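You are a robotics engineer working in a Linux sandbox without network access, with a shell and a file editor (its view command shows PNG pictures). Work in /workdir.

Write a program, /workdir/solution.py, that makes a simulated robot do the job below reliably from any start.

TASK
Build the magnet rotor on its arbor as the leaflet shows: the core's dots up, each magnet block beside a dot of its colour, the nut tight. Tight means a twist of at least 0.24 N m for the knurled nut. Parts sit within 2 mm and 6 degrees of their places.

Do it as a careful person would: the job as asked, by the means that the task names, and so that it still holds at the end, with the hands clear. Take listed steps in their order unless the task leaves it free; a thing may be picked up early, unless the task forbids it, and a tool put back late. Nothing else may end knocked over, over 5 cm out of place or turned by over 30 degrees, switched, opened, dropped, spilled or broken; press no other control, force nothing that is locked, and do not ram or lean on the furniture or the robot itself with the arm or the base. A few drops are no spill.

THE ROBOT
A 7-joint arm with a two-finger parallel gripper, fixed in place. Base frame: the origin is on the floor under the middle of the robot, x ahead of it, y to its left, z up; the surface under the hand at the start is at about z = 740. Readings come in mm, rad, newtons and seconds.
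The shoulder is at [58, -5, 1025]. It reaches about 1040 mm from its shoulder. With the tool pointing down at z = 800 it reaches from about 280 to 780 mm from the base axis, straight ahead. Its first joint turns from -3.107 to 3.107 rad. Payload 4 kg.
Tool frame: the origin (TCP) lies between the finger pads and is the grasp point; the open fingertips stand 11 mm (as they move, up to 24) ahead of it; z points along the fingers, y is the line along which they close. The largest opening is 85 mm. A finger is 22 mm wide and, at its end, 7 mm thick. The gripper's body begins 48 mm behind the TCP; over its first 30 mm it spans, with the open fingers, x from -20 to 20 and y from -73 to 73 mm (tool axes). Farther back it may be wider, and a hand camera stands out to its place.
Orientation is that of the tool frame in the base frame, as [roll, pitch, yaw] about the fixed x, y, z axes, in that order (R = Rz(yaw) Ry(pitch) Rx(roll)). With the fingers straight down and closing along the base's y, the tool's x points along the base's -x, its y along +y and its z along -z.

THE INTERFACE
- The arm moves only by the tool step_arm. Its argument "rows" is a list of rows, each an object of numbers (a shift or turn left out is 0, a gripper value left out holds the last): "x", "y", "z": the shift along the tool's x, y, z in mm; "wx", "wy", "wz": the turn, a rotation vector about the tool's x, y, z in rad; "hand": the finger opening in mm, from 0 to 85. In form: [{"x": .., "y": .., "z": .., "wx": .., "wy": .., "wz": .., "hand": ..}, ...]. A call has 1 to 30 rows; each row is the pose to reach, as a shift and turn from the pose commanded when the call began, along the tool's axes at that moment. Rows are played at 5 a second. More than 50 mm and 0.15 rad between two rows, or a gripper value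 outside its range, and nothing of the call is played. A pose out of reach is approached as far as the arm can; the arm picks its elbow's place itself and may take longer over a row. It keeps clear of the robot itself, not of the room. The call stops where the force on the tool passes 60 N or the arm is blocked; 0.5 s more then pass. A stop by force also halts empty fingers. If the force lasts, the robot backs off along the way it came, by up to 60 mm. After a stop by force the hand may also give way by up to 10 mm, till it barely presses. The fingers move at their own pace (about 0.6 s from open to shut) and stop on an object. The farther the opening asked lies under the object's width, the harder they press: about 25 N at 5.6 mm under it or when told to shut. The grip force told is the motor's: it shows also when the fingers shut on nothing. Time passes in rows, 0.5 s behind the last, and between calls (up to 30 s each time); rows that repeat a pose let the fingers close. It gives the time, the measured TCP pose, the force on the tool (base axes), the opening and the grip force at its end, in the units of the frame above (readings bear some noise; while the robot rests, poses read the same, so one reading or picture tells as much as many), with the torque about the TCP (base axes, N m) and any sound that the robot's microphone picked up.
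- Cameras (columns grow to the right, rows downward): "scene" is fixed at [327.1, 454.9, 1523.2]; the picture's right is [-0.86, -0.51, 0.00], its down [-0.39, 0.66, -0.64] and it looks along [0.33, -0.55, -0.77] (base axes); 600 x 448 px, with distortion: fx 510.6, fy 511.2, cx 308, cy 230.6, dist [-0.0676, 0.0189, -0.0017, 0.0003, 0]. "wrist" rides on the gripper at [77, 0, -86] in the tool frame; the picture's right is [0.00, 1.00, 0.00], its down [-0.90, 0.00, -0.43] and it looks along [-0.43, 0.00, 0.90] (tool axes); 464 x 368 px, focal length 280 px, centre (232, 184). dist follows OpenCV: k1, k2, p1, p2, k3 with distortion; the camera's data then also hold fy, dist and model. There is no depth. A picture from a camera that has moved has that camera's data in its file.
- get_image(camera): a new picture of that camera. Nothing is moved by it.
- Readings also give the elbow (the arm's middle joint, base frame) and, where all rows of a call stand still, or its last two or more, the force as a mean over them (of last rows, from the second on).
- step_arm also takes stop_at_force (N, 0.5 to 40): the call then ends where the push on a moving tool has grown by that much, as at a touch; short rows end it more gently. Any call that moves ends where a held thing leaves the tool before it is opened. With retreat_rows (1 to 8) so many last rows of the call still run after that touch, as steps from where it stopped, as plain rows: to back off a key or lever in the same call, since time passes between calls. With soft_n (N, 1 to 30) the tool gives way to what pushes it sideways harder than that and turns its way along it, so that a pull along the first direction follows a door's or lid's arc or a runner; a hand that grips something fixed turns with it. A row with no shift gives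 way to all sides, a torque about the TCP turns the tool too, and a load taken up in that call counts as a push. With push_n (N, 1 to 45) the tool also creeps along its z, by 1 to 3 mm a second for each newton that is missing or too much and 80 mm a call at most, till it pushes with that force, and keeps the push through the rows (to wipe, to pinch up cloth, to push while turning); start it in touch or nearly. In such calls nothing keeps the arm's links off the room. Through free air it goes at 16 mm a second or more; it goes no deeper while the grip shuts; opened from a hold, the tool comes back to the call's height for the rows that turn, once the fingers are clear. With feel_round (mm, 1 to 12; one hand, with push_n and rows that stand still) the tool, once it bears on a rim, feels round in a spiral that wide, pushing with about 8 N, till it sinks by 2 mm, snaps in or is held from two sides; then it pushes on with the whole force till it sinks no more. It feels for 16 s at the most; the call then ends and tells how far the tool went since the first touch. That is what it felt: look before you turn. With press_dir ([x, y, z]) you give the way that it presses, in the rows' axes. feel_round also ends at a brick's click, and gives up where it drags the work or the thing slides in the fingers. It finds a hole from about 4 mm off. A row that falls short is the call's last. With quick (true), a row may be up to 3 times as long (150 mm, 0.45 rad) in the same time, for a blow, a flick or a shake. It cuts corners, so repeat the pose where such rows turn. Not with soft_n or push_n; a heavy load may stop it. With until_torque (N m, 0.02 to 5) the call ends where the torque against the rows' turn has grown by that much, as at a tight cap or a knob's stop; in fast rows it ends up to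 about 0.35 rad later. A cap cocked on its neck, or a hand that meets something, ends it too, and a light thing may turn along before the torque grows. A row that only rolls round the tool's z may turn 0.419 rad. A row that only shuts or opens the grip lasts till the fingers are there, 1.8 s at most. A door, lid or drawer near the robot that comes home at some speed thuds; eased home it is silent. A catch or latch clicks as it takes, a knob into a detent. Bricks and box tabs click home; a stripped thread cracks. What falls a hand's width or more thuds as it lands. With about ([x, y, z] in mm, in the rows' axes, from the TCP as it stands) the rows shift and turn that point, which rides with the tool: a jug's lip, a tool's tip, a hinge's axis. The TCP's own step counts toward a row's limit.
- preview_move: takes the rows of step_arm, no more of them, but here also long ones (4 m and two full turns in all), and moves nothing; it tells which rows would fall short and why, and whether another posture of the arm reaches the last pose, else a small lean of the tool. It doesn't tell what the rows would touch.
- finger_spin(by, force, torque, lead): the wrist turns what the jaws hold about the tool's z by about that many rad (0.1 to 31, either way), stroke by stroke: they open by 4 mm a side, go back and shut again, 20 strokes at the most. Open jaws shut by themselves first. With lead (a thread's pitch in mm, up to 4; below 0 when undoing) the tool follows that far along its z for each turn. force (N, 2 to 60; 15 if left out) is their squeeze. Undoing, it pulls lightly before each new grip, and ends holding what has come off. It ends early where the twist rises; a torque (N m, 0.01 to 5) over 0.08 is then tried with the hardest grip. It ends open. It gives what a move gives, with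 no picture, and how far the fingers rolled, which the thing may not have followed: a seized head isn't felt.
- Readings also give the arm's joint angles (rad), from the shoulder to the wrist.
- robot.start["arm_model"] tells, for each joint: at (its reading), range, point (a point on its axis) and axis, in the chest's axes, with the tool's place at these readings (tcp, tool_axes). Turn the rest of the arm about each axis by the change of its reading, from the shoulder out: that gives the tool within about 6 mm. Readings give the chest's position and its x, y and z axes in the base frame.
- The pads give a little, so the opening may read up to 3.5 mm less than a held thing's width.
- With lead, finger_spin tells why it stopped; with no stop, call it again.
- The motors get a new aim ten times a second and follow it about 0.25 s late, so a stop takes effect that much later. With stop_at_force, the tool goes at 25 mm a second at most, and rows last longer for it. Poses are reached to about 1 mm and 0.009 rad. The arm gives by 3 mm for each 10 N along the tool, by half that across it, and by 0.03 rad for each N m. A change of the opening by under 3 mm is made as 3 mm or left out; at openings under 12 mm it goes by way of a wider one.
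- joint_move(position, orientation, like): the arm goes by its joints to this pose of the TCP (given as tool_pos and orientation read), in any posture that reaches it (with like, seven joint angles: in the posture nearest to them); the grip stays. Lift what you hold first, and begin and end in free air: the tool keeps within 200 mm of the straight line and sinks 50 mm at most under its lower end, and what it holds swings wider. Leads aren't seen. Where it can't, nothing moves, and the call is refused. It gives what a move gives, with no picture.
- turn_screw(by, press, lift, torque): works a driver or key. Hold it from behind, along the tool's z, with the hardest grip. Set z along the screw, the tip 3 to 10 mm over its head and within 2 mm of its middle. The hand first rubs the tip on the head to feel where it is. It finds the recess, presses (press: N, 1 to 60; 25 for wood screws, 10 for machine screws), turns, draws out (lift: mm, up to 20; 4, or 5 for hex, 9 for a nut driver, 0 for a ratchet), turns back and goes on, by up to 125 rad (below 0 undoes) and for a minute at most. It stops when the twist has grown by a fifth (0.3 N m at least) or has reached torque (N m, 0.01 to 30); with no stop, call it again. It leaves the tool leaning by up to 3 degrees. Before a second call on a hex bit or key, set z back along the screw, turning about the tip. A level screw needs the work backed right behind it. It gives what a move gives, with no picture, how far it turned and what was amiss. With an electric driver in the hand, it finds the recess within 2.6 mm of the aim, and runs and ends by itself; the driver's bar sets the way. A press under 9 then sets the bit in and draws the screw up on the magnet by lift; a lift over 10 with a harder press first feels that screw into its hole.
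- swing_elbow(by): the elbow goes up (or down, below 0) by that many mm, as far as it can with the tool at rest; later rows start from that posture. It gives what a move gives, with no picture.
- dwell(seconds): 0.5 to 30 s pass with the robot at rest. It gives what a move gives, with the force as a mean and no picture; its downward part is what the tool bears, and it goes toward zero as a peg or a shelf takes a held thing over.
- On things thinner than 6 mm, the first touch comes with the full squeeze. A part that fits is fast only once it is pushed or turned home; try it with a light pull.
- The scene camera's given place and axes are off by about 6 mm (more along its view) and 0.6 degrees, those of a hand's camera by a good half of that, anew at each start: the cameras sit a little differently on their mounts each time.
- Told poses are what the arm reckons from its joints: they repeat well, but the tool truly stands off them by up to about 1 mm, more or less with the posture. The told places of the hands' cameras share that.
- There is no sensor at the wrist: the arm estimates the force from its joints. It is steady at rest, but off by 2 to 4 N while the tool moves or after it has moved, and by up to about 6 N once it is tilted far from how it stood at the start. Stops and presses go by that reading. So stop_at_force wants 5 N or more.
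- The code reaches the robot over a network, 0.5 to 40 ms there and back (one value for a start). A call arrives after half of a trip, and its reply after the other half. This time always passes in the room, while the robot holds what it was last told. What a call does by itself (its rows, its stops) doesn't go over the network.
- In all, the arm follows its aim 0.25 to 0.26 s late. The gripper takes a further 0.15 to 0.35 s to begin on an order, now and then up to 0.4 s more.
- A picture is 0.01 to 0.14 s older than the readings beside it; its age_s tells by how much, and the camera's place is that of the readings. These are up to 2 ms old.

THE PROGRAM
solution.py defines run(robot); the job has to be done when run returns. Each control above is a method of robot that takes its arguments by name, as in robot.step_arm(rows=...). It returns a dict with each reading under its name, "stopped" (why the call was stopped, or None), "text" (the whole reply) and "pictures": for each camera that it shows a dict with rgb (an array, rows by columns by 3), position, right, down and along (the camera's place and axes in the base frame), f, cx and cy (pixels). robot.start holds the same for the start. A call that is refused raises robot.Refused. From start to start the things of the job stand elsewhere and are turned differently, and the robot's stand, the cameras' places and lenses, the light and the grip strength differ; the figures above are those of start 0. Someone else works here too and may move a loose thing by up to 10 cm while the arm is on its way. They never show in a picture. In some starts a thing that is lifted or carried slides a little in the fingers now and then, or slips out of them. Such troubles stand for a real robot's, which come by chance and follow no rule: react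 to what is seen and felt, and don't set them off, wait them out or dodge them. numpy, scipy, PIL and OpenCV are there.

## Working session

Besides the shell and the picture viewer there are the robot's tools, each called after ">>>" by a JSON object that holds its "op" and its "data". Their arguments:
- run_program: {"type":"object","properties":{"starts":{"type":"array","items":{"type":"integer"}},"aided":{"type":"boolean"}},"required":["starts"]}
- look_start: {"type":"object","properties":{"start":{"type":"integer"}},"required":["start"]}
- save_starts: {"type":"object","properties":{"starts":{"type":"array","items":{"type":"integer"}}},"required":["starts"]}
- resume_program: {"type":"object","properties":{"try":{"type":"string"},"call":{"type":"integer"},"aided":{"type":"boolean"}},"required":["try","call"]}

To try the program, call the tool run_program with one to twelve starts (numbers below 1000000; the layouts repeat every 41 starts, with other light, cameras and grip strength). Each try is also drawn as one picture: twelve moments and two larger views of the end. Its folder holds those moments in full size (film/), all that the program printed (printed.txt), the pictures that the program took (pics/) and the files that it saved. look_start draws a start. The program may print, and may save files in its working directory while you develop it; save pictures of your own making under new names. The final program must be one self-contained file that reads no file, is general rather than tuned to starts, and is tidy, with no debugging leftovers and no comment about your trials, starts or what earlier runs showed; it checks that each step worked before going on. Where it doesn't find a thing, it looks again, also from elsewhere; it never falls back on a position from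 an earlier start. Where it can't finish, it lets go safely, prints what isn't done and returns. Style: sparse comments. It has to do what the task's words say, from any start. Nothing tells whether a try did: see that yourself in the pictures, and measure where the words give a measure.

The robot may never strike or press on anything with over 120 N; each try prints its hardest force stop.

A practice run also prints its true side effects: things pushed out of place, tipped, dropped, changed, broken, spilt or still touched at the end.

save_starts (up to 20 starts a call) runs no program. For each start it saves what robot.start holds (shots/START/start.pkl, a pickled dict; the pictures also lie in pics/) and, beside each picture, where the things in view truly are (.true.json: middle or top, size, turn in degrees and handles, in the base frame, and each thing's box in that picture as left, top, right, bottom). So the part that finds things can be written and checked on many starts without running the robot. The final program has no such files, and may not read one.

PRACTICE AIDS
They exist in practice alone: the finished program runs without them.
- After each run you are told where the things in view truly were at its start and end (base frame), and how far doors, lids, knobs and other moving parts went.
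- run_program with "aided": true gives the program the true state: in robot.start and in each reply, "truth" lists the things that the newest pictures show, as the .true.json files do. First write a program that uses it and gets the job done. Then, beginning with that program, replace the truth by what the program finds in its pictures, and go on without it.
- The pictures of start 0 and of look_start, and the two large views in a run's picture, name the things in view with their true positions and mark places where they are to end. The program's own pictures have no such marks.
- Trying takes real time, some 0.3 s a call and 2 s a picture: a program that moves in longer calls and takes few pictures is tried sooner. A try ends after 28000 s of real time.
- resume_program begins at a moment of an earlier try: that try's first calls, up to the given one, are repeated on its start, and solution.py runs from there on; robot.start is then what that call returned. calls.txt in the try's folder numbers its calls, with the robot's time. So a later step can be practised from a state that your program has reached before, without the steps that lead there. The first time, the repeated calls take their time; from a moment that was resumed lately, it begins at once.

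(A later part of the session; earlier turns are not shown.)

```bash
cd /workdir; python3 - <<'E'
import json,pickle
for s in range(0,40):
    d=pickle.load(open(f'/workdir/shots/{s}/start.pkl','rb'))
    t=json.load(open(f'/workdir/shots/{s}/pics/000_scene.true.json'))
    w=json.load(open(f'/workdir/shots/{s}/pics/000_wrist.true.json'))
    o=[]
    for th in t['things']:
        if th['name']!='magnet block': o.append(f"{th['name'][:5]}{[int(v) for v in th['centre']]}"+(f" TILT{th['tilt']}" if th['tilt'] else ''))
    m=[th for th in t['things'] if th['name']=='magnet block']
    import numpy as np
    if s>=20: print(s,[int(v) for v in d['tool_pos']],' '.join(o),len(m),np.mean([q['centre'] for q in m],0),m[0]['yaw'],set(tuple(th['size']) for th in t['things']).__len__())
E
```

```text
20 [455, -297, 1041] rotor[548, -464, 755] end r[708, -367, 744] end r[513, -147, 744] knurl[742, -494, 746] 8 [630.  -50.5 759. ] 0.0 4
21 [485, -244, 1035] rotor[559, 405, 755] end r[671, 362, 744] end r[539, 267, 744] knurl[663, 437, 746] 8 [670.   50.5 759. ] -180.0 4
22 [531, 68, 1022] rotor[758, -36, 755] end r[648, 11, 744] end r[400, -54, 744] knurl[845, -53, 746] leafl[903, 239, 873] 8 [630.  349.5 759. ] 0.0 5
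23 [524, -145, 1034] rotor[708, -96, 755] end r[548, -49, 744] end r[503, -187, 744] knurl[775, -254, 746] 8 [630.  249.5 759. ] 0.0 4
24 [316, 333, 1102] rotor[823, -104, 755] end r[585, -85, 744] end r[759, -190, 744] knurl[729, -316, 746] 8 [680.  200.5 759. ] 0.0 4
25 [-28, -375, 1113] rotor[204, -693, 755] end r[-54, -451, 744] end r[-7, -589, 744] knurl[-21, -702, 746] 8 [ 349.5 -580.   759. ] -90.0 4
26 [419, 34, 1100] rotor[765, -30, 755] end r[595, -42, 744] end r[512, 78, 744] knurl[728, -167, 746] 8 [630.  299.5 759. ] 0.0 4
27 [452, -81, 1073] rotor[676, -144, 755] end r[529, 101, 744] end r[743, -276, 744] knurl[805, -127, 746] 8 [680.  199.5 759. ] 0.0 4
28 [424, -175, 1115] rotor[746, -45, 755] end r[496, 90, 744] end r[559, -171, 744] knurl[795, -196, 746] 8 [630.  249.5 759. ] 0.0 4
29 [432, -154, 1106] rotor[819, -11, 755] end r[747, -193, 744] end r[835, 137, 744] knurl[632, -138, 746] 8 [680.  299.5 759. ] 0.0 4
30 [409, -236, 1108] rotor[640, -104, 755] end r[578, 85, 744] end r[813, -90, 744] knurl[716, -166, 746] 8 [680.  199.5 759. ] 0.0 4
31 [478, 244, 1093] rotor[782, -45, 755] end r[569, 17, 744] end r[789, 80, 744] knurl[694, -166, 746] 8 [680.  299.5 759. ] 0.0 4
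32 [407, -239, 1094] rotor[670, -107, 755] end r[453, -30, 744] end r[538, -8, 744] knurl[777, -107, 746] 8 [680.  249.5 759. ] 0.0 4
33 [405, 303, 1102] rotor[793, -69, 755] end r[570, 28, 744] end r[584, 200, 744] knurl[814, -186, 746] 8 [680.  249.5 759. ] 0.0 4
34 [457, -293, 1051] rotor[711, -129, 755] end r[763, -327, 744] end r[530, -71, 744] knurl[788, -219, 746] 8 [680.  200.5 759. ] 0.0 4
35 [428, 165, 1113] rotor[676, -287, 755] end r[507, -335, 744] end r[563, -21, 744] knurl[809, -294, 746] 8 [680.  100.5 759. ] 0.0 4
36 [435, 189, 1078] rotor[812, -129, 755] end r[681, -375, 744] end r[502, -219, 744] knurl[692, -131, 746] 8 [680.  199.5 759. ] 0.0 4
37 [441, 82, 1023] rotor[593, 373, 755] end r[541, 58, 744] end r[751, 275, 744] knurl[509, 457, 746] leafl[385, 68, 873] 8 [670.  -49.5 759. ] -180.0 5
38 [456, 52, 1054] rotor[554, 462, 755] end r[567, 130, 744] end r[813, 299, 744] knurl[637, 394, 746] leafl[362, 160, 873] 8 [670.   50.5 759. ] -180.0 5
39 [456, -58, 1052] rotor[805, 21, 755] end r[827, 166, 744] end r[679, -104, 744] knurl[752, -76, 746] 8 [680.  249.5 759. ] 0.0 4
```

View /workdir/runs/003_start1/pics/000_scene.png

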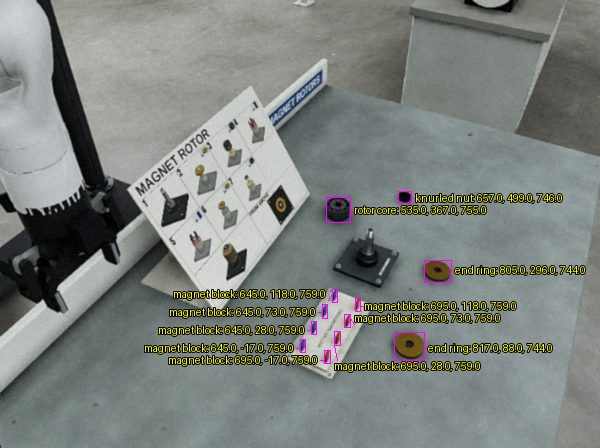

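```bash
cd /workdir; python3 -c "
from PIL import Image
W=Image.new('RGB',(1800,448*2+368*2))
for i,s in enumerate([11,21,25,37,38,22]):
    W.paste(Image.open(f'shots/{s}/pics/000_scene.png'),((i%3)*600,(i//3)*448))
    W.paste(Image.open(f'shots/{s}/pics/000_wrist.png'),((i%3)*600,896+(i//3)*368))
W.save('pics/m2.png')
"; grep -l leaflet shots/*/pics/*.true.json; python3 - <<'E'
import json,glob
for f in sorted(glob.glob('/workdir/shots/*/pics/*.true.json')):
    for t in json.load(open(f))['things']:
        if t['name'] not in('rotor core','end ring','magnet block','knurled nut'): print(f[15:],t)
E
```

```text
shots/11/pics/000_scene.true.json
shots/11/pics/000_wrist.true.json
shots/22/pics/000_scene.true.json
shots/22/pics/000_wrist.true.json
shots/37/pics/000_scene.true.json
shots/37/pics/000_wrist.true.json
shots/38/pics/000_scene.true.json
shots/38/pics/000_wrist.true.json
11/pics/000_scene.true.json {'name': 'leaflet', 'centre': [465.0, 150.0, 873.0], 'size': [420.0, 193.0, 265.0], 'yaw': 90.0, 'tilt': 0, 'foot_top_z': [740.0, 1005.0], 'box': [39, 83, 292, 387]}
11/pics/000_wrist.true.json {'name': 'leaflet', 'centre': [465.0, 150.0, 873.0], 'size': [420.0, 193.0, 265.0], 'yaw': 90.0, 'tilt': 0, 'foot_top_z': [740.0, 1005.0], 'box': [0, 59, 464, 175]}
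22/pics/000_scene.true.json {'name': 'leaflet', 'centre': [903.0, 239.0, 873.0], 'size': [420.0, 193.0, 265.0], 'yaw': -81.0, 'tilt': 0, 'foot_top_z': [740.0, 1005.0], 'box': [-3, 68, 246, 356]}
22/pics/000_wrist.true.json {'name': 'leaflet', 'centre': [903.0, 239.0, 873.0], 'size': [420.0, 193.0, 265.0], 'yaw': -81.0, 'tilt': 0, 'foot_top_z': [740.0, 1005.0], 'box': [202, 261, 464, 368]}
37/pics/000_scene.true.json {'name': 'leaflet', 'centre': [385.0, 68.0, 873.0], 'size': [420.0, 193.0, 265.0], 'yaw': 89.0, 'tilt': 0, 'foot_top_z': [740.0, 1005.0], 'box': [318, 72, 537, 300]}
37/pics/000_wrist.true.json {'name': 'leaflet', 'centre': [385.0, 68.0, 873.0], 'size': [420.0, 193.0, 265.0], 'yaw': 89.0, 'tilt': 0, 'foot_top_z': [740.0, 1005.0], 'box': [0, 0, 464, 144]}
38/pics/000_scene.true.json {'name': 'leaflet', 'centre': [362.0, 160.0, 873.0], 'size': [420.0, 193.0, 265.0], 'yaw': 85.0, 'tilt': 0, 'foot_top_z': [740.0, 1005.0], 'box': [81, 122, 273, 327]}
38/pics/000_wrist.true.json {'name': 'leaflet', 'centre': [362.0, 160.0, 873.0], 'size': [420.0, 193.0, 265.0], 'yaw': 85.0, 'tilt': 0, 'foot_top_z': [740.0, 1005.0], 'box': [91, 0, 464, 124]}
```

View /workdir/pics/m2.png

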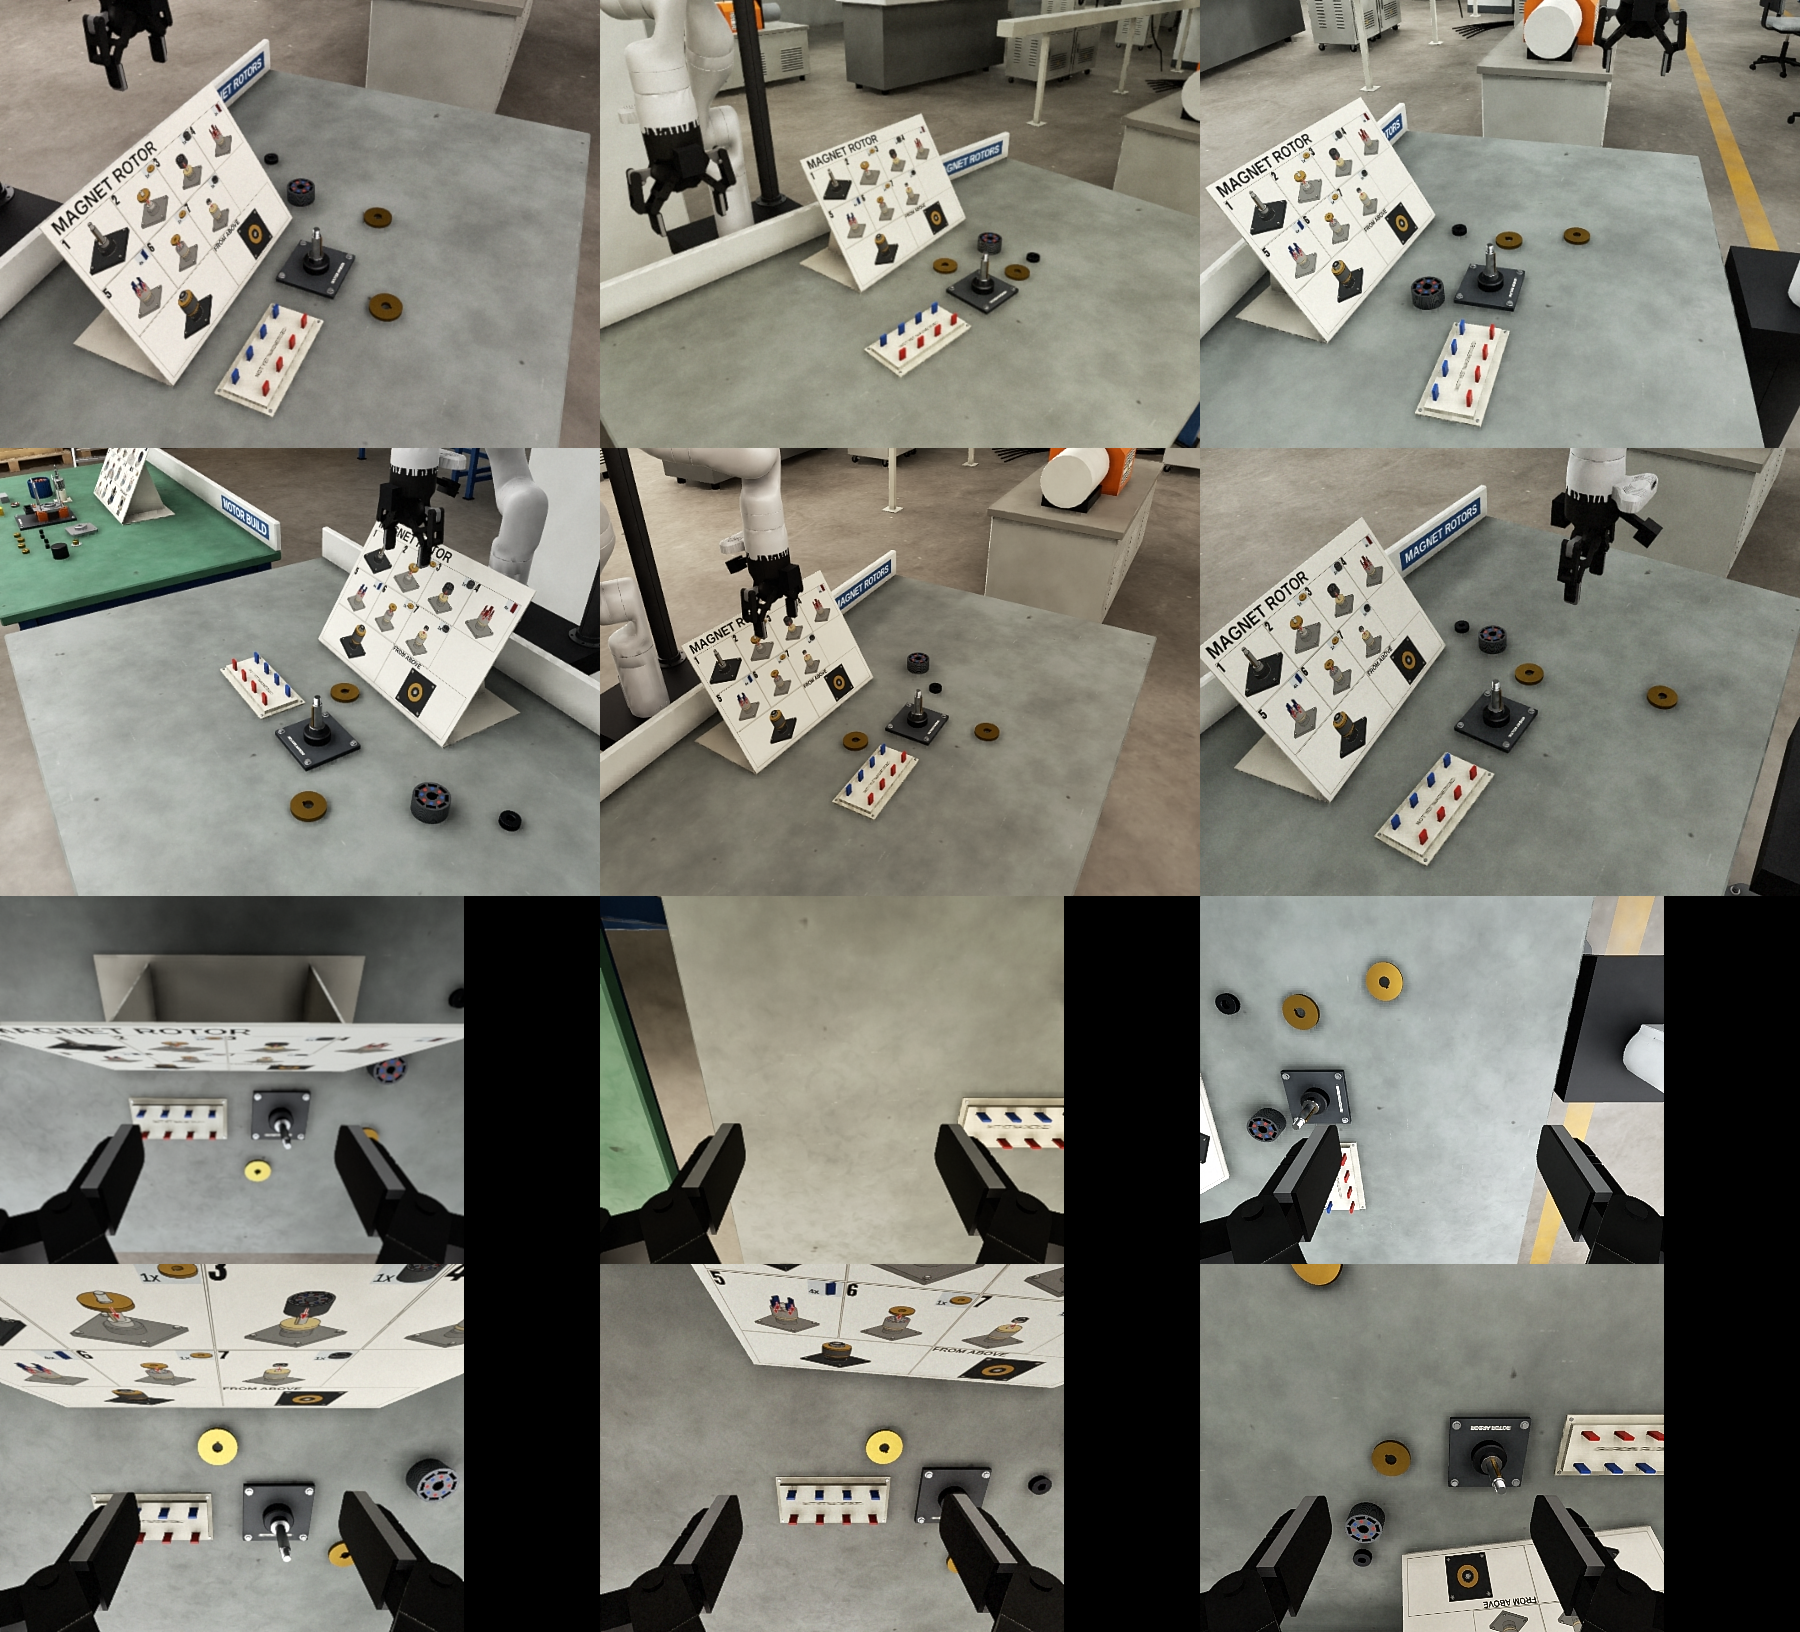

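```bash
mkdir -p /workdir/dev; cd /workdir; cat > dev/base.py <<'E'
import numpy as np, cv2, json, pickle
from scipy.spatial.transform import Rotation as Rot

def down(yaw):
    c, s = np.cos(yaw), np.sin(yaw)
    return np.array([[-c, -s, 0], [-s, c, 0], [0, 0, -1.0]])

class Arm:
    def __init__(self, robot):
        self.r = robot
        self.last = robot.start
        self.p = np.array(robot.start['tool_pos'], float)
        self.R = Rot.from_euler('xyz', robot.start['orientation']).as_matrix()
        self.n = 0
    def meas(self):
        return np.array(self.last['tool_pos'], float), Rot.from_euler('xyz', self.last['orientation']).as_matrix()
    def go(self, p=None, R=None, hand=None, step=45, turn=0.14, hold=1, **kw):
        p = self.p if p is None else np.array(p, float)
        R = self.R if R is None else R
        d = self.R.T @ (p - self.p)
        w = Rot.from_matrix(self.R.T @ R).as_rotvec()
        n = max(1, int(np.ceil(max(np.linalg.norm(d) / step, np.linalg.norm(w) / turn))))
        if n > 29:
            self.go((p + self.p) / 2, self.R @ Rot.from_rotvec(w / 2).as_matrix(), hand, step, turn, 0, **kw)
            return self.go(p, R, hand, step, turn, hold, **kw)
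        rows = []
        for i in list(range(1, n + 1)) + [n] * hold:
            a = i / n
            row = dict(zip(('x', 'y', 'z', 'wx', 'wy', 'wz'), map(float, np.r_[d * a, w * a])))
            if hand is not None: row['hand'] = hand
            rows.append(row)
        self.last = self.r.step_arm(rows=rows[:30], **kw)
        if self.last['stopped']:
            print('STOP', self.last['stopped'])
            self.p, self.R = self.meas()
        else:
            self.p, self.R = p, R
        return self.last
    def pic(self, name, cam='wrist'):
        o = self.r.get_image(camera=cam)
        pc = o['pictures'][cam]
        pickle.dump(dict(pic=pc, tool_pos=self.last['tool_pos'], orientation=self.last['orientation'], gap=self.last['finger_gap'], truth=o.get('truth')), open(name + '.pkl', 'wb'))
        return pc
E
cat > dev/ex1.py <<'E'
def run(robot):
    a = Arm(robot)
    T = robot.start['truth']
    print(T if not isinstance(T, dict) else T.keys())
    def view(name, P, dist, yaw):
        R = down(yaw)
        cam = np.array(P) - R @ np.array([-0.43, 0, 0.903]) * dist
        p = cam - R @ np.array([77, 0, -86.])
        o = a.go(p, R)
        print(name, p.round(1), o['tool_pos'], o['orientation'], o['wrist_force'], o['joint angles'])
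        a.pic(name)
        return o
    def vview(name, P, dist, yaw):
        R = down(yaw) @ Rot.from_rotvec([0, 0.4445, 0]).as_matrix()
        cam = np.array(P) - R @ np.array([-0.43, 0, 0.903]) * dist
        p = cam - R @ np.array([77, 0, -86.])
        o = a.go(p, R)
        print(name, p.round(1), o['tool_pos'], o['orientation'], o['wrist_force'], o['joint angles'])
        a.pic(name)
        return o
    o = view('core_far', [627, -219, 770], 250, 0)
    print(o['text']); print(o.keys())
    view('core', [627, -219, 770], 135, 0)
    vview('corev', [627, -219, 770], 150, 0)
    view('nut', [761, -281, 752], 135, 0)
    view('ring_far', [549, -50, 748], 250, 0)
    view('ring', [549, -50, 748], 135, 0)
    view('ring_far2', [549, -50, 748], 250, 0)
    view('arb_far', [680, -50, 820], 250, 0)
    view('arb', [680, -50, 830], 150, 0)
    view('arb90', [680, -50, 830], 150, 1.57)
    view('arbm90', [680, -50, 830], 150, -1.57)
    vview('arbv', [680, -50, 830], 160, 0)
    view('tray_far', [680, 150, 770], 250, 0)
    view('tray', [655, 127, 774], 135, 0)
    print(a.pic('scene', 'scene').keys())
E
cat dev/base.py dev/ex1.py > solution.py
```

```text
(no output)
```

>>> {"op": "run_program", "data": {"starts": [0], "aided": true}}

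```text
start 0: the program ran to its end; ended at 31 s after 29 calls; force stops 0; side effects: none; picture: runs/004_start0/film.png
truly, at the start (base frame, mm): rotor core middle [627.0, -219.0, 755.0], turned -132.0 degrees; end ring middle [808.0, 93.0, 744.0], turned -124.0 degrees; end ring middle [549.0, -50.0, 744.0], turned -145.0 degrees; magnet block middle [655.0, 217.0, 759.0], turned 0.0 degrees; magnet block middle [705.0, 217.0, 759.0], turned 0.0 degrees; magnet block middle [655.0, 172.0, 759.0], turned 0.0 degrees; magnet block middle [705.0, 172.0, 759.0], turned 0.0 degrees; magnet block middle [655.0, 127.0, 759.0], turned 0.0 degrees; magnet block middle [705.0, 127.0, 759.0], turned 0.0 degrees; magnet block middle [655.0, 82.0, 759.0], turned 0.0 degrees; magnet block middle [705.0, 82.0, 759.0], turned 0.0 degrees; knurled nut middle [761.0, -281.0, 746.0], turned -38.0 degrees
truly, at the end (base frame, mm): end ring middle [808.0, 93.0, 744.0], turned -124.0 degrees; end ring middle [549.0, -50.0, 744.0], turned -145.0 degrees; magnet block middle [655.0, 217.0, 759.0], turned 0.0 degrees; magnet block middle [705.0, 217.0, 759.0], turned 0.0 degrees; magnet block middle [655.0, 172.0, 759.0], turned 0.0 degrees; magnet block middle [705.0, 172.0, 759.0], turned 0.0 degrees; magnet block middle [655.0, 127.0, 759.0], turned 0.0 degrees; magnet block middle [705.0, 127.0, 759.0], turned 0.0 degrees; magnet block middle [655.0, 82.0, 759.0], turned 0.0 degrees; magnet block middle [705.0, 82.0, 759.0], turned 0.0 degrees
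: [0.2, 0.21, 0.07]
finger_gap: 85.1
grip_force: 0.1
joint angles: [-0.166, 0.771, 0.447, 1.206, -0.323, 1.236, -2.534]
elbow: [350.1, -54.0, 1325.1]
joints allow a turn about the tool's z of: [0.873, -6.283]
chest position: [-0.1, 0.1, 1024.8]
chest axes: [[1.0, 0.0001, 0.0], [-0.0001, 1.0, 0.0], [0.0, 0.0, 1.0]]
dict_keys(['stopped', 'text', 't', 'tool_pos', 'orientation', 'wrist_force', 'moment', 'finger_gap', 'grip_force', 'joint angles', 'elbow', "joints allow a turn about the tool's z of", 'chest position', 'chest axes', 'truth', 'pictures'])
core [ 646.  -219.   805.9] [645.4, -219.1, 805.2] [-3.14, -0.002, -3.142] [2.0, -1.3, 1.4] [-0.175, 0.993, 0.421, 1.098, -0.387, 1.126, -2.553]
corev [ 659.5 -219.   809.3] [656.0, -218.8, 808.6] [3.141, -0.333, -3.138] [1.7, -2.1, 1.7] [-0.291, 1.431, 0.415, 0.073, -0.3, 1.958, -2.791]
nut [ 780.  -281.   787.9] [714.3, -248.5, 803.4] [-3.138, -0.105, -3.136] [0.6, -0.8, 0.4] [-0.339, 1.435, 0.613, 0.024, -0.571, 1.785, -2.777]
ring_far [518.5 -50.  887.8] [464.2, -17.6, 930.0] [3.141, -0.104, -3.136] [2.7, -0.7, 1.0] [0.506, 0.506, 0.812, 1.742, -0.363, 1.168, -2.714]
ring [568.  -50.  783.9] [502.9, -18.1, 821.1] [3.141, -0.106, -3.136] [1.6, -0.7, 1.7] [0.398, 0.747, 0.698, 1.737, -0.532, 0.976, -2.615]
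ring_far2 [518.5 -50.  887.8] [463.9, -17.7, 930.0] [3.14, -0.103, -3.136] [0.4, -0.5, -1.5] [0.513, 0.508, 0.822, 1.744, -0.368, 1.168, -2.709]
arb_far [649.5 -50.  959.8] [602.0, -17.5, 986.6] [3.141, -0.106, -3.136] [2.4, -0.8, -0.3] [0.318, 0.754, 0.768, 1.089, -0.463, 1.573, -2.789]
arb [692.5 -50.  879.4] [636.5, -17.8, 903.1] [3.14, -0.104, -3.136] [1.7, -0.1, 0.3] [0.281, 0.899, 0.728, 1.075, -0.525, 1.449, -2.78]
arb90 [680.  -37.5 879.4] [623.9, -4.6, 904.7] [3.037, -0.005, -1.567] [1.6, -2.3, 0.5] [0.168, 0.808, 0.37, 1.133, -0.253, 1.349, -1.389]
arbm90 [680.  -62.5 879.4] [624.0, -23.0, 904.0] [-3.075, -0.077, 2.461] [3.0, -0.3, 0.4] [0.463, 1.389, 1.93, 1.157, -1.464, 2.042, -3.054]
arbv [712.5 -50.  879.3] [634.7, 10.2, 902.9] [3.047, -0.511, -2.209] [2.5, -1.2, 0.2] [0.393, 1.265, 1.239, 0.531, -0.712, 1.997, -2.012]
tray_far [649.5 150.  909.8] [442.7, 87.5, 952.9] [3.061, -0.068, -2.248] [1.7, 0.0, 0.6] [1.038, 0.688, 1.377, 1.751, -0.648, 1.4, -1.763]
tray [674.  127.  809.9] [466.4, 91.2, 850.5] [3.059, -0.07, -2.248] [1.6, 0.3, 0.3] [0.918, 0.866, 1.213, 1.813, -0.833, 1.23, -1.663]
dict_keys(['position', 'right', 'down', 'along', 'f', 'cx', 'cy', 'fy', 'dist', 'model', 'age_s', 'rgb'])
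```

```bash
cd /workdir; ls runs/004_start0 runs/004_start0/pics | head -80; cat runs/004_start0/calls.txt | head -8; head -c 1500 runs/004_start0/printed.txt; cat > dev/mont.py <<'E'
import sys,pickle,numpy as np,cv2
def mont(files,out,scale=2,cols=2,crop=None):
    ims=[]
    for f in files:
        im=pickle.load(open(f,'rb'))['pic']['rgb'][:,:,::-1] if f.endswith('pkl') else cv2.imread(f)
        if crop: im=im[crop[1]:crop[3],crop[0]:crop[2]]
        im=cv2.resize(np.ascontiguousarray(im),None,fx=scale,fy=scale,interpolation=cv2.INTER_CUBIC)
        cv2.putText(im,f.split('/')[-1],(3,14),0,0.5,(0,255,255),1)
        ims.append(im)
    h=max(i.shape[0] for i in ims);w=max(i.shape[1] for i in ims)
    rows=(len(ims)+cols-1)//cols
    W=np.zeros((rows*h,cols*w,3),np.uint8)
    for k,i in enumerate(ims): W[(k//cols)*h:(k//cols)*h+i.shape[0],(k%cols)*w:(k%cols)*w+i.shape[1]]=i
    cv2.imwrite(out,W)
if __name__=='__main__':
    crop=None if sys.argv[4]=='-' else [int(v) for v in sys.argv[4].split(',')]
    mont(sys.argv[5:],sys.argv[1],float(sys.argv[2]),int(sys.argv[3]),crop)
E
cd runs/004_start0; python3 ../../dev/mont.py /workdir/pics/a.png 2 2 - core.pkl corev.pkl arb.pkl arb90.pkl
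```

```text
runs/004_start0:
arb.pkl
arb90.pkl
arb_far.pkl
arbm90.pkl
arbv.pkl
calls.txt
core.pkl
core_far.pkl
corev.pkl
film
film.png
nut.pkl
pics
printed.txt
ring.pkl
ring_far.pkl
ring_far2.pkl
scene.pkl
solution.py
tray.pkl
tray_far.pkl

runs/004_start0/pics:
000_scene.json
000_scene.png
000_wrist.json
000_wrist.png
002_wrist.json
002_wrist.png
004_wrist.json
004_wrist.png
006_wrist.json
006_wrist.png
009_wrist.json
009_wrist.png
011_wrist.json
011_wrist.png
013_wrist.json
013_wrist.png
016_wrist.json
016_wrist.png
018_wrist.json
018_wrist.png
020_wrist.json
020_wrist.png
023_wrist.json
023_wrist.png
025_wrist.json
025_wrist.png
028_wrist.json
028_wrist.png
030_wrist.json
030_wrist.png
032_wrist.json
032_wrist.png
033_scene.json
033_scene.png
1 1.7 s step_arm
2 1.7 s get_image
3 3.0 s step_arm
4 3.1 s get_image
5 4.9 s step_arm
6 4.9 s get_image
7 7.6 s step_arm
8 7.6 s get_image
[{'name': 'rotor core', 'centre': [627.0, -219.0, 755.0], 'size': [58.0, 58.0, 30.0], 'yaw': -132.0, 'tilt': 0, 'foot_top_z': [740.0, 770.0]}, {'name': 'end ring', 'centre': [808.0, 93.0, 744.0], 'size': [55.0, 55.0, 8.0], 'yaw': -124.0, 'tilt': 0, 'foot_top_z': [740.0, 748.0]}, {'name': 'end ring', 'centre': [549.0, -50.0, 744.0], 'size': [55.0, 55.0, 8.0], 'yaw': -145.0, 'tilt': 0, 'foot_top_z': [740.0, 748.0]}, {'name': 'magnet block', 'centre': [655.0, 217.0, 759.0], 'size': [5.0, 14.0, 30.0], 'yaw': 0.0, 'tilt': 0, 'foot_top_z': [744.0, 774.0]}, {'name': 'magnet block', 'centre': [705.0, 217.0, 759.0], 'size': [5.0, 14.0, 30.0], 'yaw': 0.0, 'tilt': 0, 'foot_top_z': [744.0, 774.0]}, {'name': 'magnet block', 'centre': [655.0, 172.0, 759.0], 'size': [5.0, 14.0, 30.0], 'yaw': 0.0, 'tilt': 0, 'foot_top_z': [744.0, 774.0]}, {'name': 'magnet block', 'centre': [705.0, 172.0, 759.0], 'size': [5.0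, 14.0, 30.0], 'yaw': 0.0, 'tilt': 0, 'foot_top_z': [744.0, 774.0]}, {'name': 'magnet block', 'centre': [655.0, 127.0, 759.0], 'size': [5.0, 14.0, 30.0], 'yaw': 0.0, 'tilt': 0, 'foot_top_z': [744.0, 774.0]}, {'name': 'magnet block', 'centre': [705.0, 127.0, 759.0], 'size': [5.0, 14.0, 30.0], 'yaw': 0.0, 'tilt': 0, 'foot_top_z': [744.0, 774.0]}, {'name': 'magnet block', 'centre': [655.0, 82.0, 759.0], 'size': [5.0, 14.0, 30.0], 'yaw': 0.0, 'tilt': 0, 'foot_top_z': [744.0, 774.0]}, {'name': 'magnet block', 'centre': [705.0, 82.0, 759.0], 'size': [5.0, 14.0, 30.0], 'yaw': 0.0, 'tilt': 0, 'fo
```

View /workdir/pics/a.png

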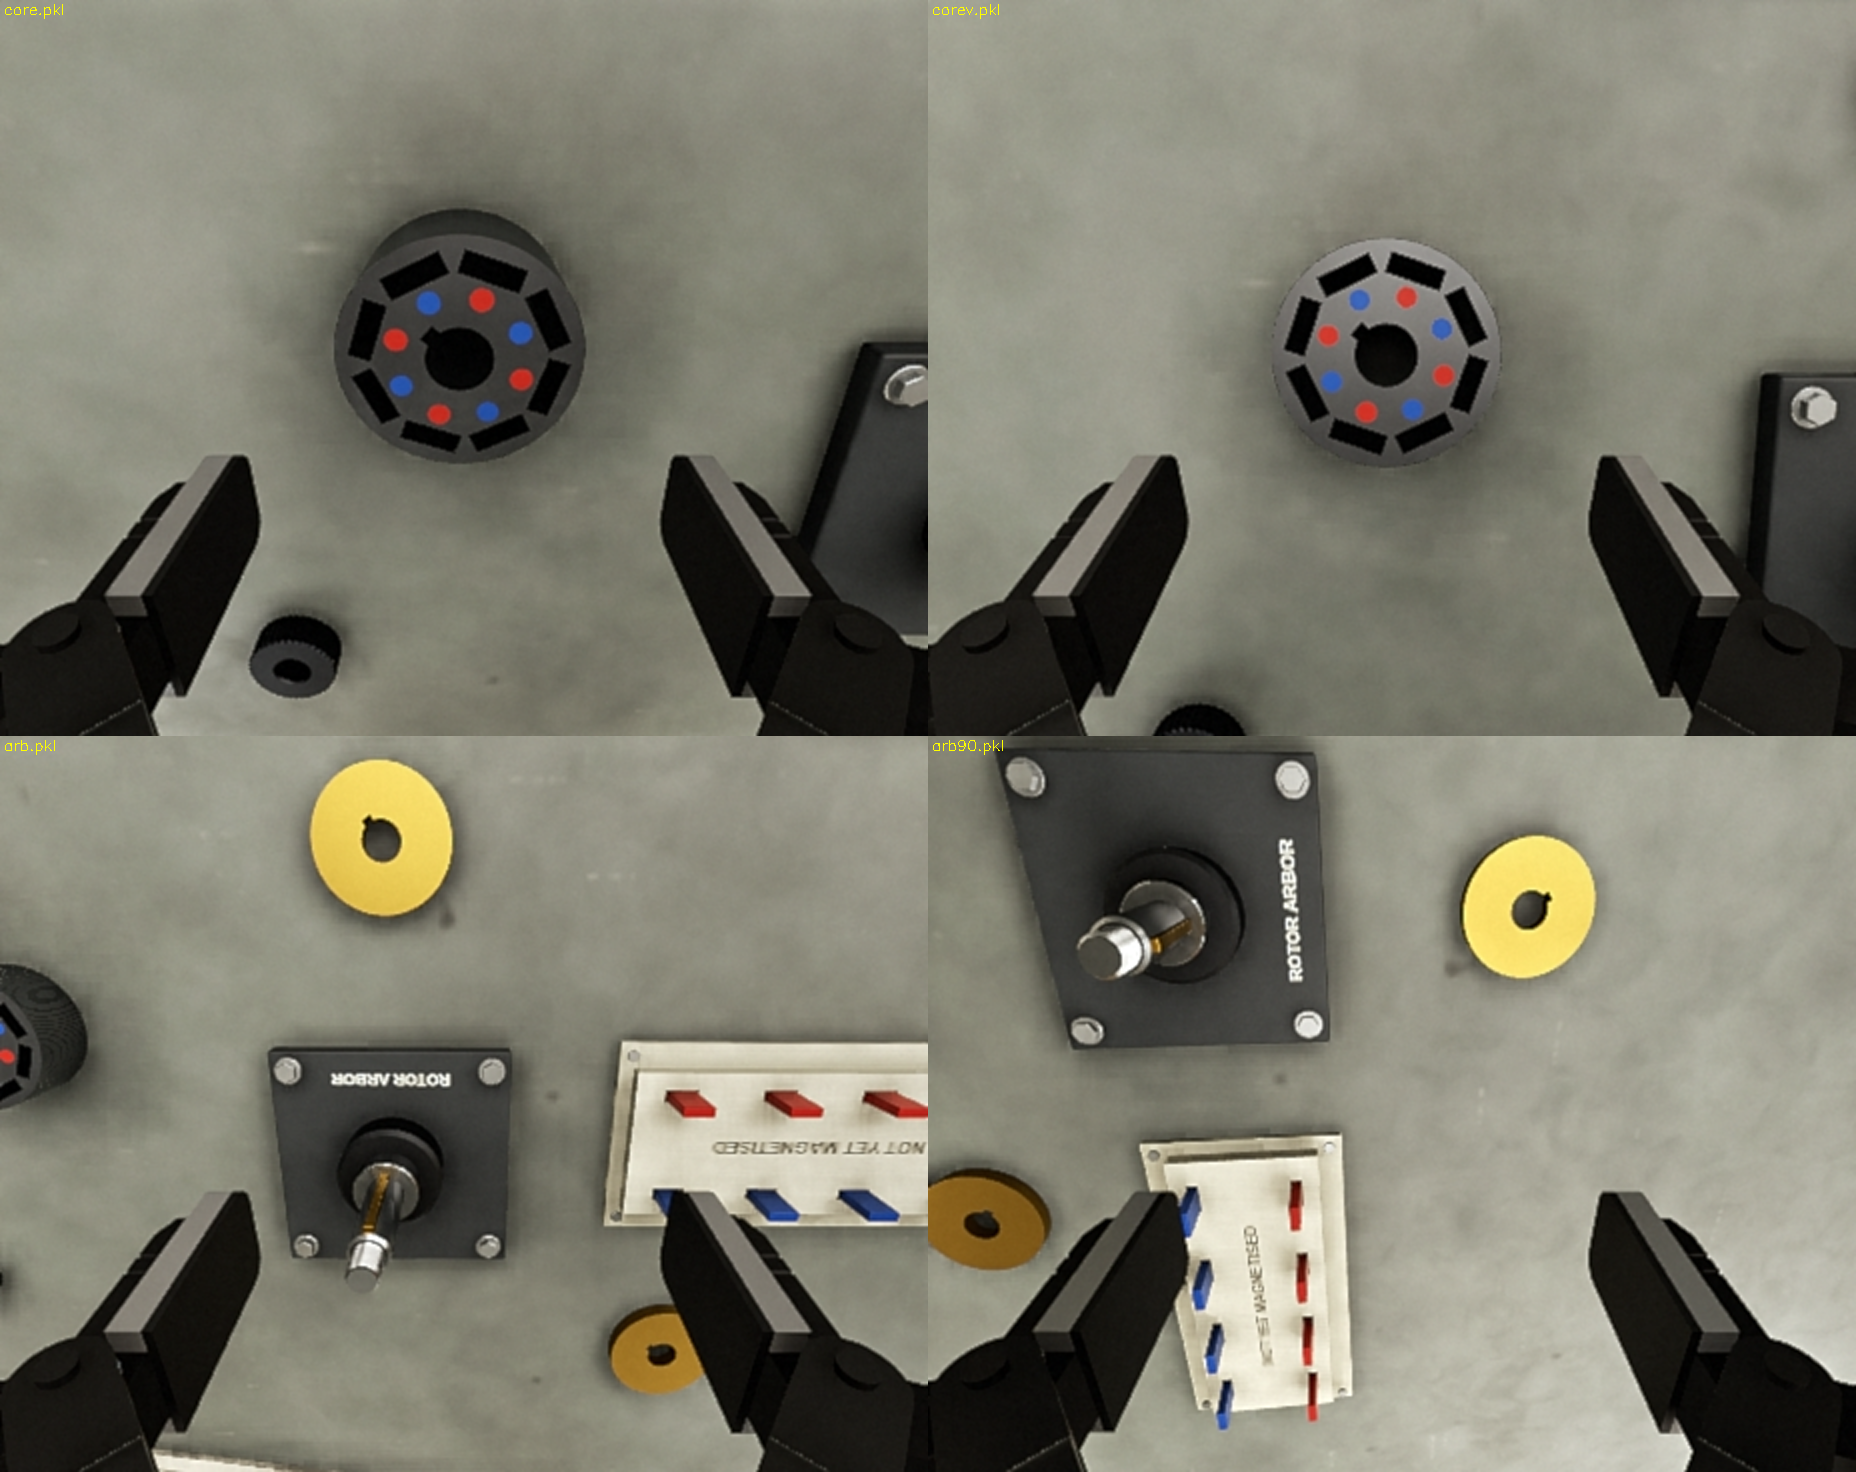

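```bash
cd /workdir; cat > dev/base.py <<'E'
import numpy as np, cv2, json, pickle
from scipy.spatial.transform import Rotation as Rot

def down(yaw, pitch=0.0):
    c, s = np.cos(yaw), np.sin(yaw)
    return np.array([[-c, -s, 0], [-s, c, 0], [0, 0, -1.0]]) @ Rot.from_rotvec([0, pitch, 0]).as_matrix()

class Arm:
    def __init__(self, robot):
        self.r = robot
        self.last = robot.start
    def meas(self):
        return np.array(self.last['tool_pos'], float), Rot.from_euler('xyz', self.last['orientation']).as_matrix()
    def go(self, p=None, R=None, hand=None, step=45, turn=0.14, hold=1, **kw):
        p0, R0 = self.meas()
        p = p0 if p is None else np.array(p, float)
        R = R0 if R is None else R
        d = R0.T @ (p - p0)
        w = Rot.from_matrix(R0.T @ R).as_rotvec()
        n = max(1, int(np.ceil(max(np.linalg.norm(d) / step, np.linalg.norm(w) / turn))))
        if n > 29:
            self.go((p + p0) / 2, R0 @ Rot.from_rotvec(w / 2).as_matrix(), hand, step, turn, 0, **kw)
            return self.go(p, R, hand, step, turn, hold, **kw)
        rows = []
        for i in list(range(1, n + 1)) + [n] * hold:
            a = i / n
            row = dict(zip(('x', 'y', 'z', 'wx', 'wy', 'wz'), map(float, np.r_[d * a, w * a])))
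            if hand is not None: row['hand'] = hand
            rows.append(row)
        self.last = self.r.step_arm(rows=rows[:30], **kw)
        if self.last['stopped']:
            print('STOP', self.last['stopped'])
        return self.last
    def rel(self, rows, **kw):
        self.last = self.r.step_arm(rows=rows, **kw)
        return self.last
    def show(self, tag=''):
        o = self.last
        print(tag, o['tool_pos'], o['orientation'], 'F', o['wrist_force'], o['moment'], 'gap', o['finger_gap'], o['grip_force'], o['stopped'] or '')
    def pic(self, name, cam='wrist'):
        o = self.r.get_image(camera=cam)
        pc = o['pictures'][cam]
        pickle.dump(dict(pic=pc, tool_pos=self.last['tool_pos'], orientation=self.last['orientation'], gap=self.last['finger_gap'], truth=o.get('truth'), q=self.last['joint angles'], o={k: v for k, v in o.items() if k not in ('pictures', 'truth')}), open(name + '.pkl', 'wb'))
        return pc
E
cat > dev/ex2.py <<'E'
def run(robot):
    a = Arm(robot)
    def view(name, P, dist, yaw, pitch=0):
        R = down(yaw, pitch)
        cam = np.array(P) - R @ np.array([-0.43, 0, 0.903]) * dist
        p = cam - R @ np.array([77, 0, -86.])
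        o = a.go(p, R)
        m, Rm = a.meas()
        print(name, p.round(1), (m - p).round(1), Rot.from_matrix(Rm @ R.T).as_rotvec().round(3), o['wrist_force'], o['joint angles'])
        a.pic(name)
        return o
    A = np.array([630, 0, 0.])
    view('a_far', A + [0, 0, 780], 300, 0)
    for k, yaw in enumerate([0, 0.8, 1.57, 2.36, 3.14, 3.93, 4.71, 5.5]):
        view(f'a_{k}', A + [0, 0, 790], 190, yaw)
    view('at_0', A + [0, 0, 800], 170, 4.71, 0.44)
    view('at_1', A + [0, 0, 800], 170, 4.71, -0.5)
    view('at_2', A + [0, 0, 800], 190, 4.71, -0.4)
    view('at_3', A + [0, 0, 800], 190, 3.14, -0.5)
    view('at_4', A + [0, 0, 800], 160, 3.14, 0.44)
    view('at_5', A + [0, 0, 800], 190, 1.57, 0)
    view('at_6', A + [0, 0, 800], 170, 1.57, -0.5)
    view('at_7', A + [0, 0, 800], 190, 0.3, 0)
    view('at_8', A + [0, 0, 800], 170, 0.1, -0.6)
    view('at_9', A + [0, 0, 800], 190, 0.3, 0)
    a.pic('scene1', 'scene')
    print(a.last['text'])
    for d in (0.3, 0.3, 0.3, 0.3, -0.3, -0.3, -0.3, -0.3, 1, -1):
        a.rel([{'x': d}]); a.show(f'x{d}')
    for d in (0.3, 0.3, 0.3, -0.3, -0.3, -0.3, 1, -1):
        a.rel([{'y': d}]); a.show(f'y{d}')
    for d in (0.005, 0.005, 0.005, -0.005, -0.005, -0.005):
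        a.rel([{'wz': d}]); a.show(f'wz{d}')
    for d in (0.005, 0.005, -0.005, -0.005):
        a.rel([{'wy': d}]); a.show(f'wy{d}')
    view('t_far', [630, 200, 760], 260, 0.6)
    view('t_0', [630, 200, 760], 200, 1.57)
    view('t_1', [630, 200, 760], 200, 3.14)
    view('t_2', [605, 177, 760], 150, 3.14)
    view('t_3', [605, 177, 760], 150, 3.14, 0.44)
    view('t_4', [605, 177, 760], 150, 1.57, 0.0)
    view('t_5', [605, 177, 760], 230, 1.57, 0.0)
    for h in (70, 55, 30, 20, 14, 0, 85):
        a.rel([{'hand': h}]); a.show(f'h{h}'); a.pic(f'h{h}')
    o = robot.preview_move(rows=[{'y': 400}])
    print(o)
    o = robot.preview_move(rows=[{'x': 20}])
    print(o)
E
cat dev/base.py dev/ex2.py > solution.py
```

```text
(no output)
```

>>> {"op": "run_program", "data": {"starts": [4]}}

```text
start 4: the program ran to its end; ended at 81 s after 97 calls; force stops 0; side effects: none; picture: runs/005_start4/film.png
truly, at the start (base frame, mm): rotor core middle [747.0, -106.0, 755.0], turned 39.0 degrees; end ring middle [597.0, -301.0, 744.0], turned -104.0 degrees; end ring middle [604.0, -178.0, 744.0], turned 105.0 degrees; magnet block middle [605.0, 267.0, 759.0], turned 0.0 degrees; magnet block middle [655.0, 267.0, 759.0], turned 0.0 degrees; magnet block middle [605.0, 222.0, 759.0], turned 0.0 degrees; magnet block middle [655.0, 222.0, 759.0], turned 0.0 degrees; magnet block middle [605.0, 177.0, 759.0], turned 0.0 degrees; magnet block middle [655.0, 177.0, 759.0], turned 0.0 degrees; magnet block middle [605.0, 132.0, 759.0], turned 0.0 degrees; magnet block middle [655.0, 132.0, 759.0], turned 0.0 degrees; knurled nut middle [744.0, -344.0, 746.0], turned 126.0 degrees
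truly, at the end (base frame, mm): end ring middle [597.0, -301.0, 744.0], turned -104.0 degrees; end ring middle [604.0, -178.0, 744.0], turned 105.0 degrees; magnet block middle [605.0, 267.0, 759.0], turned 0.0 degrees; magnet block middle [655.0, 267.0, 759.0], turned 0.0 degrees; magnet block middle [605.0, 222.0, 759.0], turned 0.0 degrees; magnet block middle [655.0, 222.0, 759.0], turned 0.0 degrees; magnet block middle [605.0, 177.0, 759.0], turned 0.0 degrees; magnet block middle [655.0, 177.0, 759.0], turned 0.0 degrees; magnet block middle [605.0, 132.0, 759.0], turned 0.0 degrees; magnet block middle [655.0, 132.0, 759.0], turned 0.0 degrees; knurled nut middle [744.0, -344.0, 746.0], turned 126.0 degrees; leaflet middle [961.0, 73.0, 873.0], turned -93.0 degrees
] [-0.07, 0.31, 0.08] gap 85.2 0.0 
wz-0.005 [625.9, -1.2, 885.4] [-3.136, 0.002, -2.848] F [0.4, -0.8, 1.1] [-0.04, 0.31, 0.07] gap 85.2 0.1 
wz-0.005 [625.8, -1.3, 885.3] [-3.136, 0.002, -2.84] F [0.0, -0.9, 0.7] [-0.05, 0.26, -0.02] gap 85.2 0.0 
wy0.005 [626.1, -1.0, 885.9] [-3.134, -0.007, -2.838] F [0.0, 0.0, 1.7] [-0.09, 0.11, 0.08] gap 85.2 0.1 
wy0.005 [625.9, -1.2, 885.4] [-3.134, -0.007, -2.839] F [-0.1, 0.1, 1.7] [-0.12, 0.09, 0.09] gap 85.2 0.0 
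wy-0.005 [625.9, -1.2, 885.5] [-3.134, -0.007, -2.839] F [0.0, 0.1, 1.7] [-0.11, 0.11, 0.09] gap 85.2 0.0 
wy-0.005 [625.7, -1.4, 885.3] [-3.137, 0.002, -2.84] F [0.3, 0.2, 1.5] [-0.13, 0.26, 0.12] gap 85.2 0.0 
t_far [601.3 180.4 908.8] [0.1 0.9 0.4] [-0.002  0.005 -0.001] [-1.4, 0.3, 2.2] [0.501, 0.744, 0.351, 1.236, -0.251, 1.21, -2.688]
t_0 [630.  191.  854.6] [ 0.5 -0.1 -0.1] [ 0.003 -0.002  0.003] [-0.7, 0.1, 0.8] [0.361, 0.853, 0.087, 1.168, -0.077, 1.119, -1.84]
t_1 [639.  200.  854.6] [-0.1 -0.1 -0.2] [-0.003  0.002 -0.002] [1.0, -0.7, 1.7] [0.215, 0.906, -0.26, 1.093, 0.223, 1.171, -0.469]
t_2 [592.5 177.  809.4] [ 0.2 -0.5  0.3] [-0.001 -0.007 -0.003] [1.1, 0.5, 1.8] [0.168, 0.85, -0.279, 1.389, 0.265, 0.932, -0.518]
t_3 [572.6 177.1 799.4] [-0.3  0.5  0.4] [0.003 0.004 0.007] [0.6, 0.6, -0.6] [0.55, 0.679, 0.171, 1.948, 0.517, 0.141, -0.932]
t_4 [605.  189.5 809.4] [ 0.3  0.  -1.1] [ 0.003 -0.002 -0.003] [-0.7, -0.7, 2.9] [0.435, 0.864, 0.195, 1.328, -0.183, 0.965, -1.775]
t_5 [605.  155.1 881.7] [-0.2 -0.2  0.9] [-0.    -0.001 -0.001] [0.3, 1.0, 0.4] [0.389, 0.749, 0.215, 1.297, -0.162, 1.112, -1.731]
h70 [604.8, 155.0, 882.6] [-3.141, 0.0, -1.573] F [0.2, 1.0, 0.4] [-0.19, -0.04, -0.05] gap 70.0 0.2 
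h55 [604.8, 155.0, 882.6] [-3.141, 0.0, -1.573] F [0.3, 0.9, 0.4] [-0.21, -0.03, -0.05] gap 55.2 0.0 
h30 [604.8, 155.0, 882.6] [-3.141, 0.0, -1.573] F [0.3, 1.0, 0.3] [-0.17, -0.02, -0.05] gap 30.0 0.1 
h20 [604.8, 155.0, 882.6] [-3.141, 0.0, -1.573] F [0.2, 1.0, 0.4] [-0.19, -0.04, -0.07] gap 20.0 0.0 
h14 [604.8, 155.0, 882.6] [-3.141, 0.0, -1.573] F [0.2, 0.9, 0.2] [-0.18, -0.02, -0.04] gap 14.0 0.1 
h0 [604.8, 155.0, 882.6] [-3.141, 0.0, -1.573] F [0.4, 0.9, 0.4] [-0.19, -0.02, -0.06] gap 0.0 31.8 
h85 [604.8, 155.0, 882.6] [-3.141, 0.0, -1.573] F [0.3, 1.0, 0.4] [-0.19, -0.01, -0.03] gap 85.2 0.0 
{'stopped': None, 'text': 'every row is in reach', 'every row is in reach': '', 'pictures': {}}
{'stopped': None, 'text': 'every row is in reach', 'every row is in reach': '', 'pictures': {}}
```

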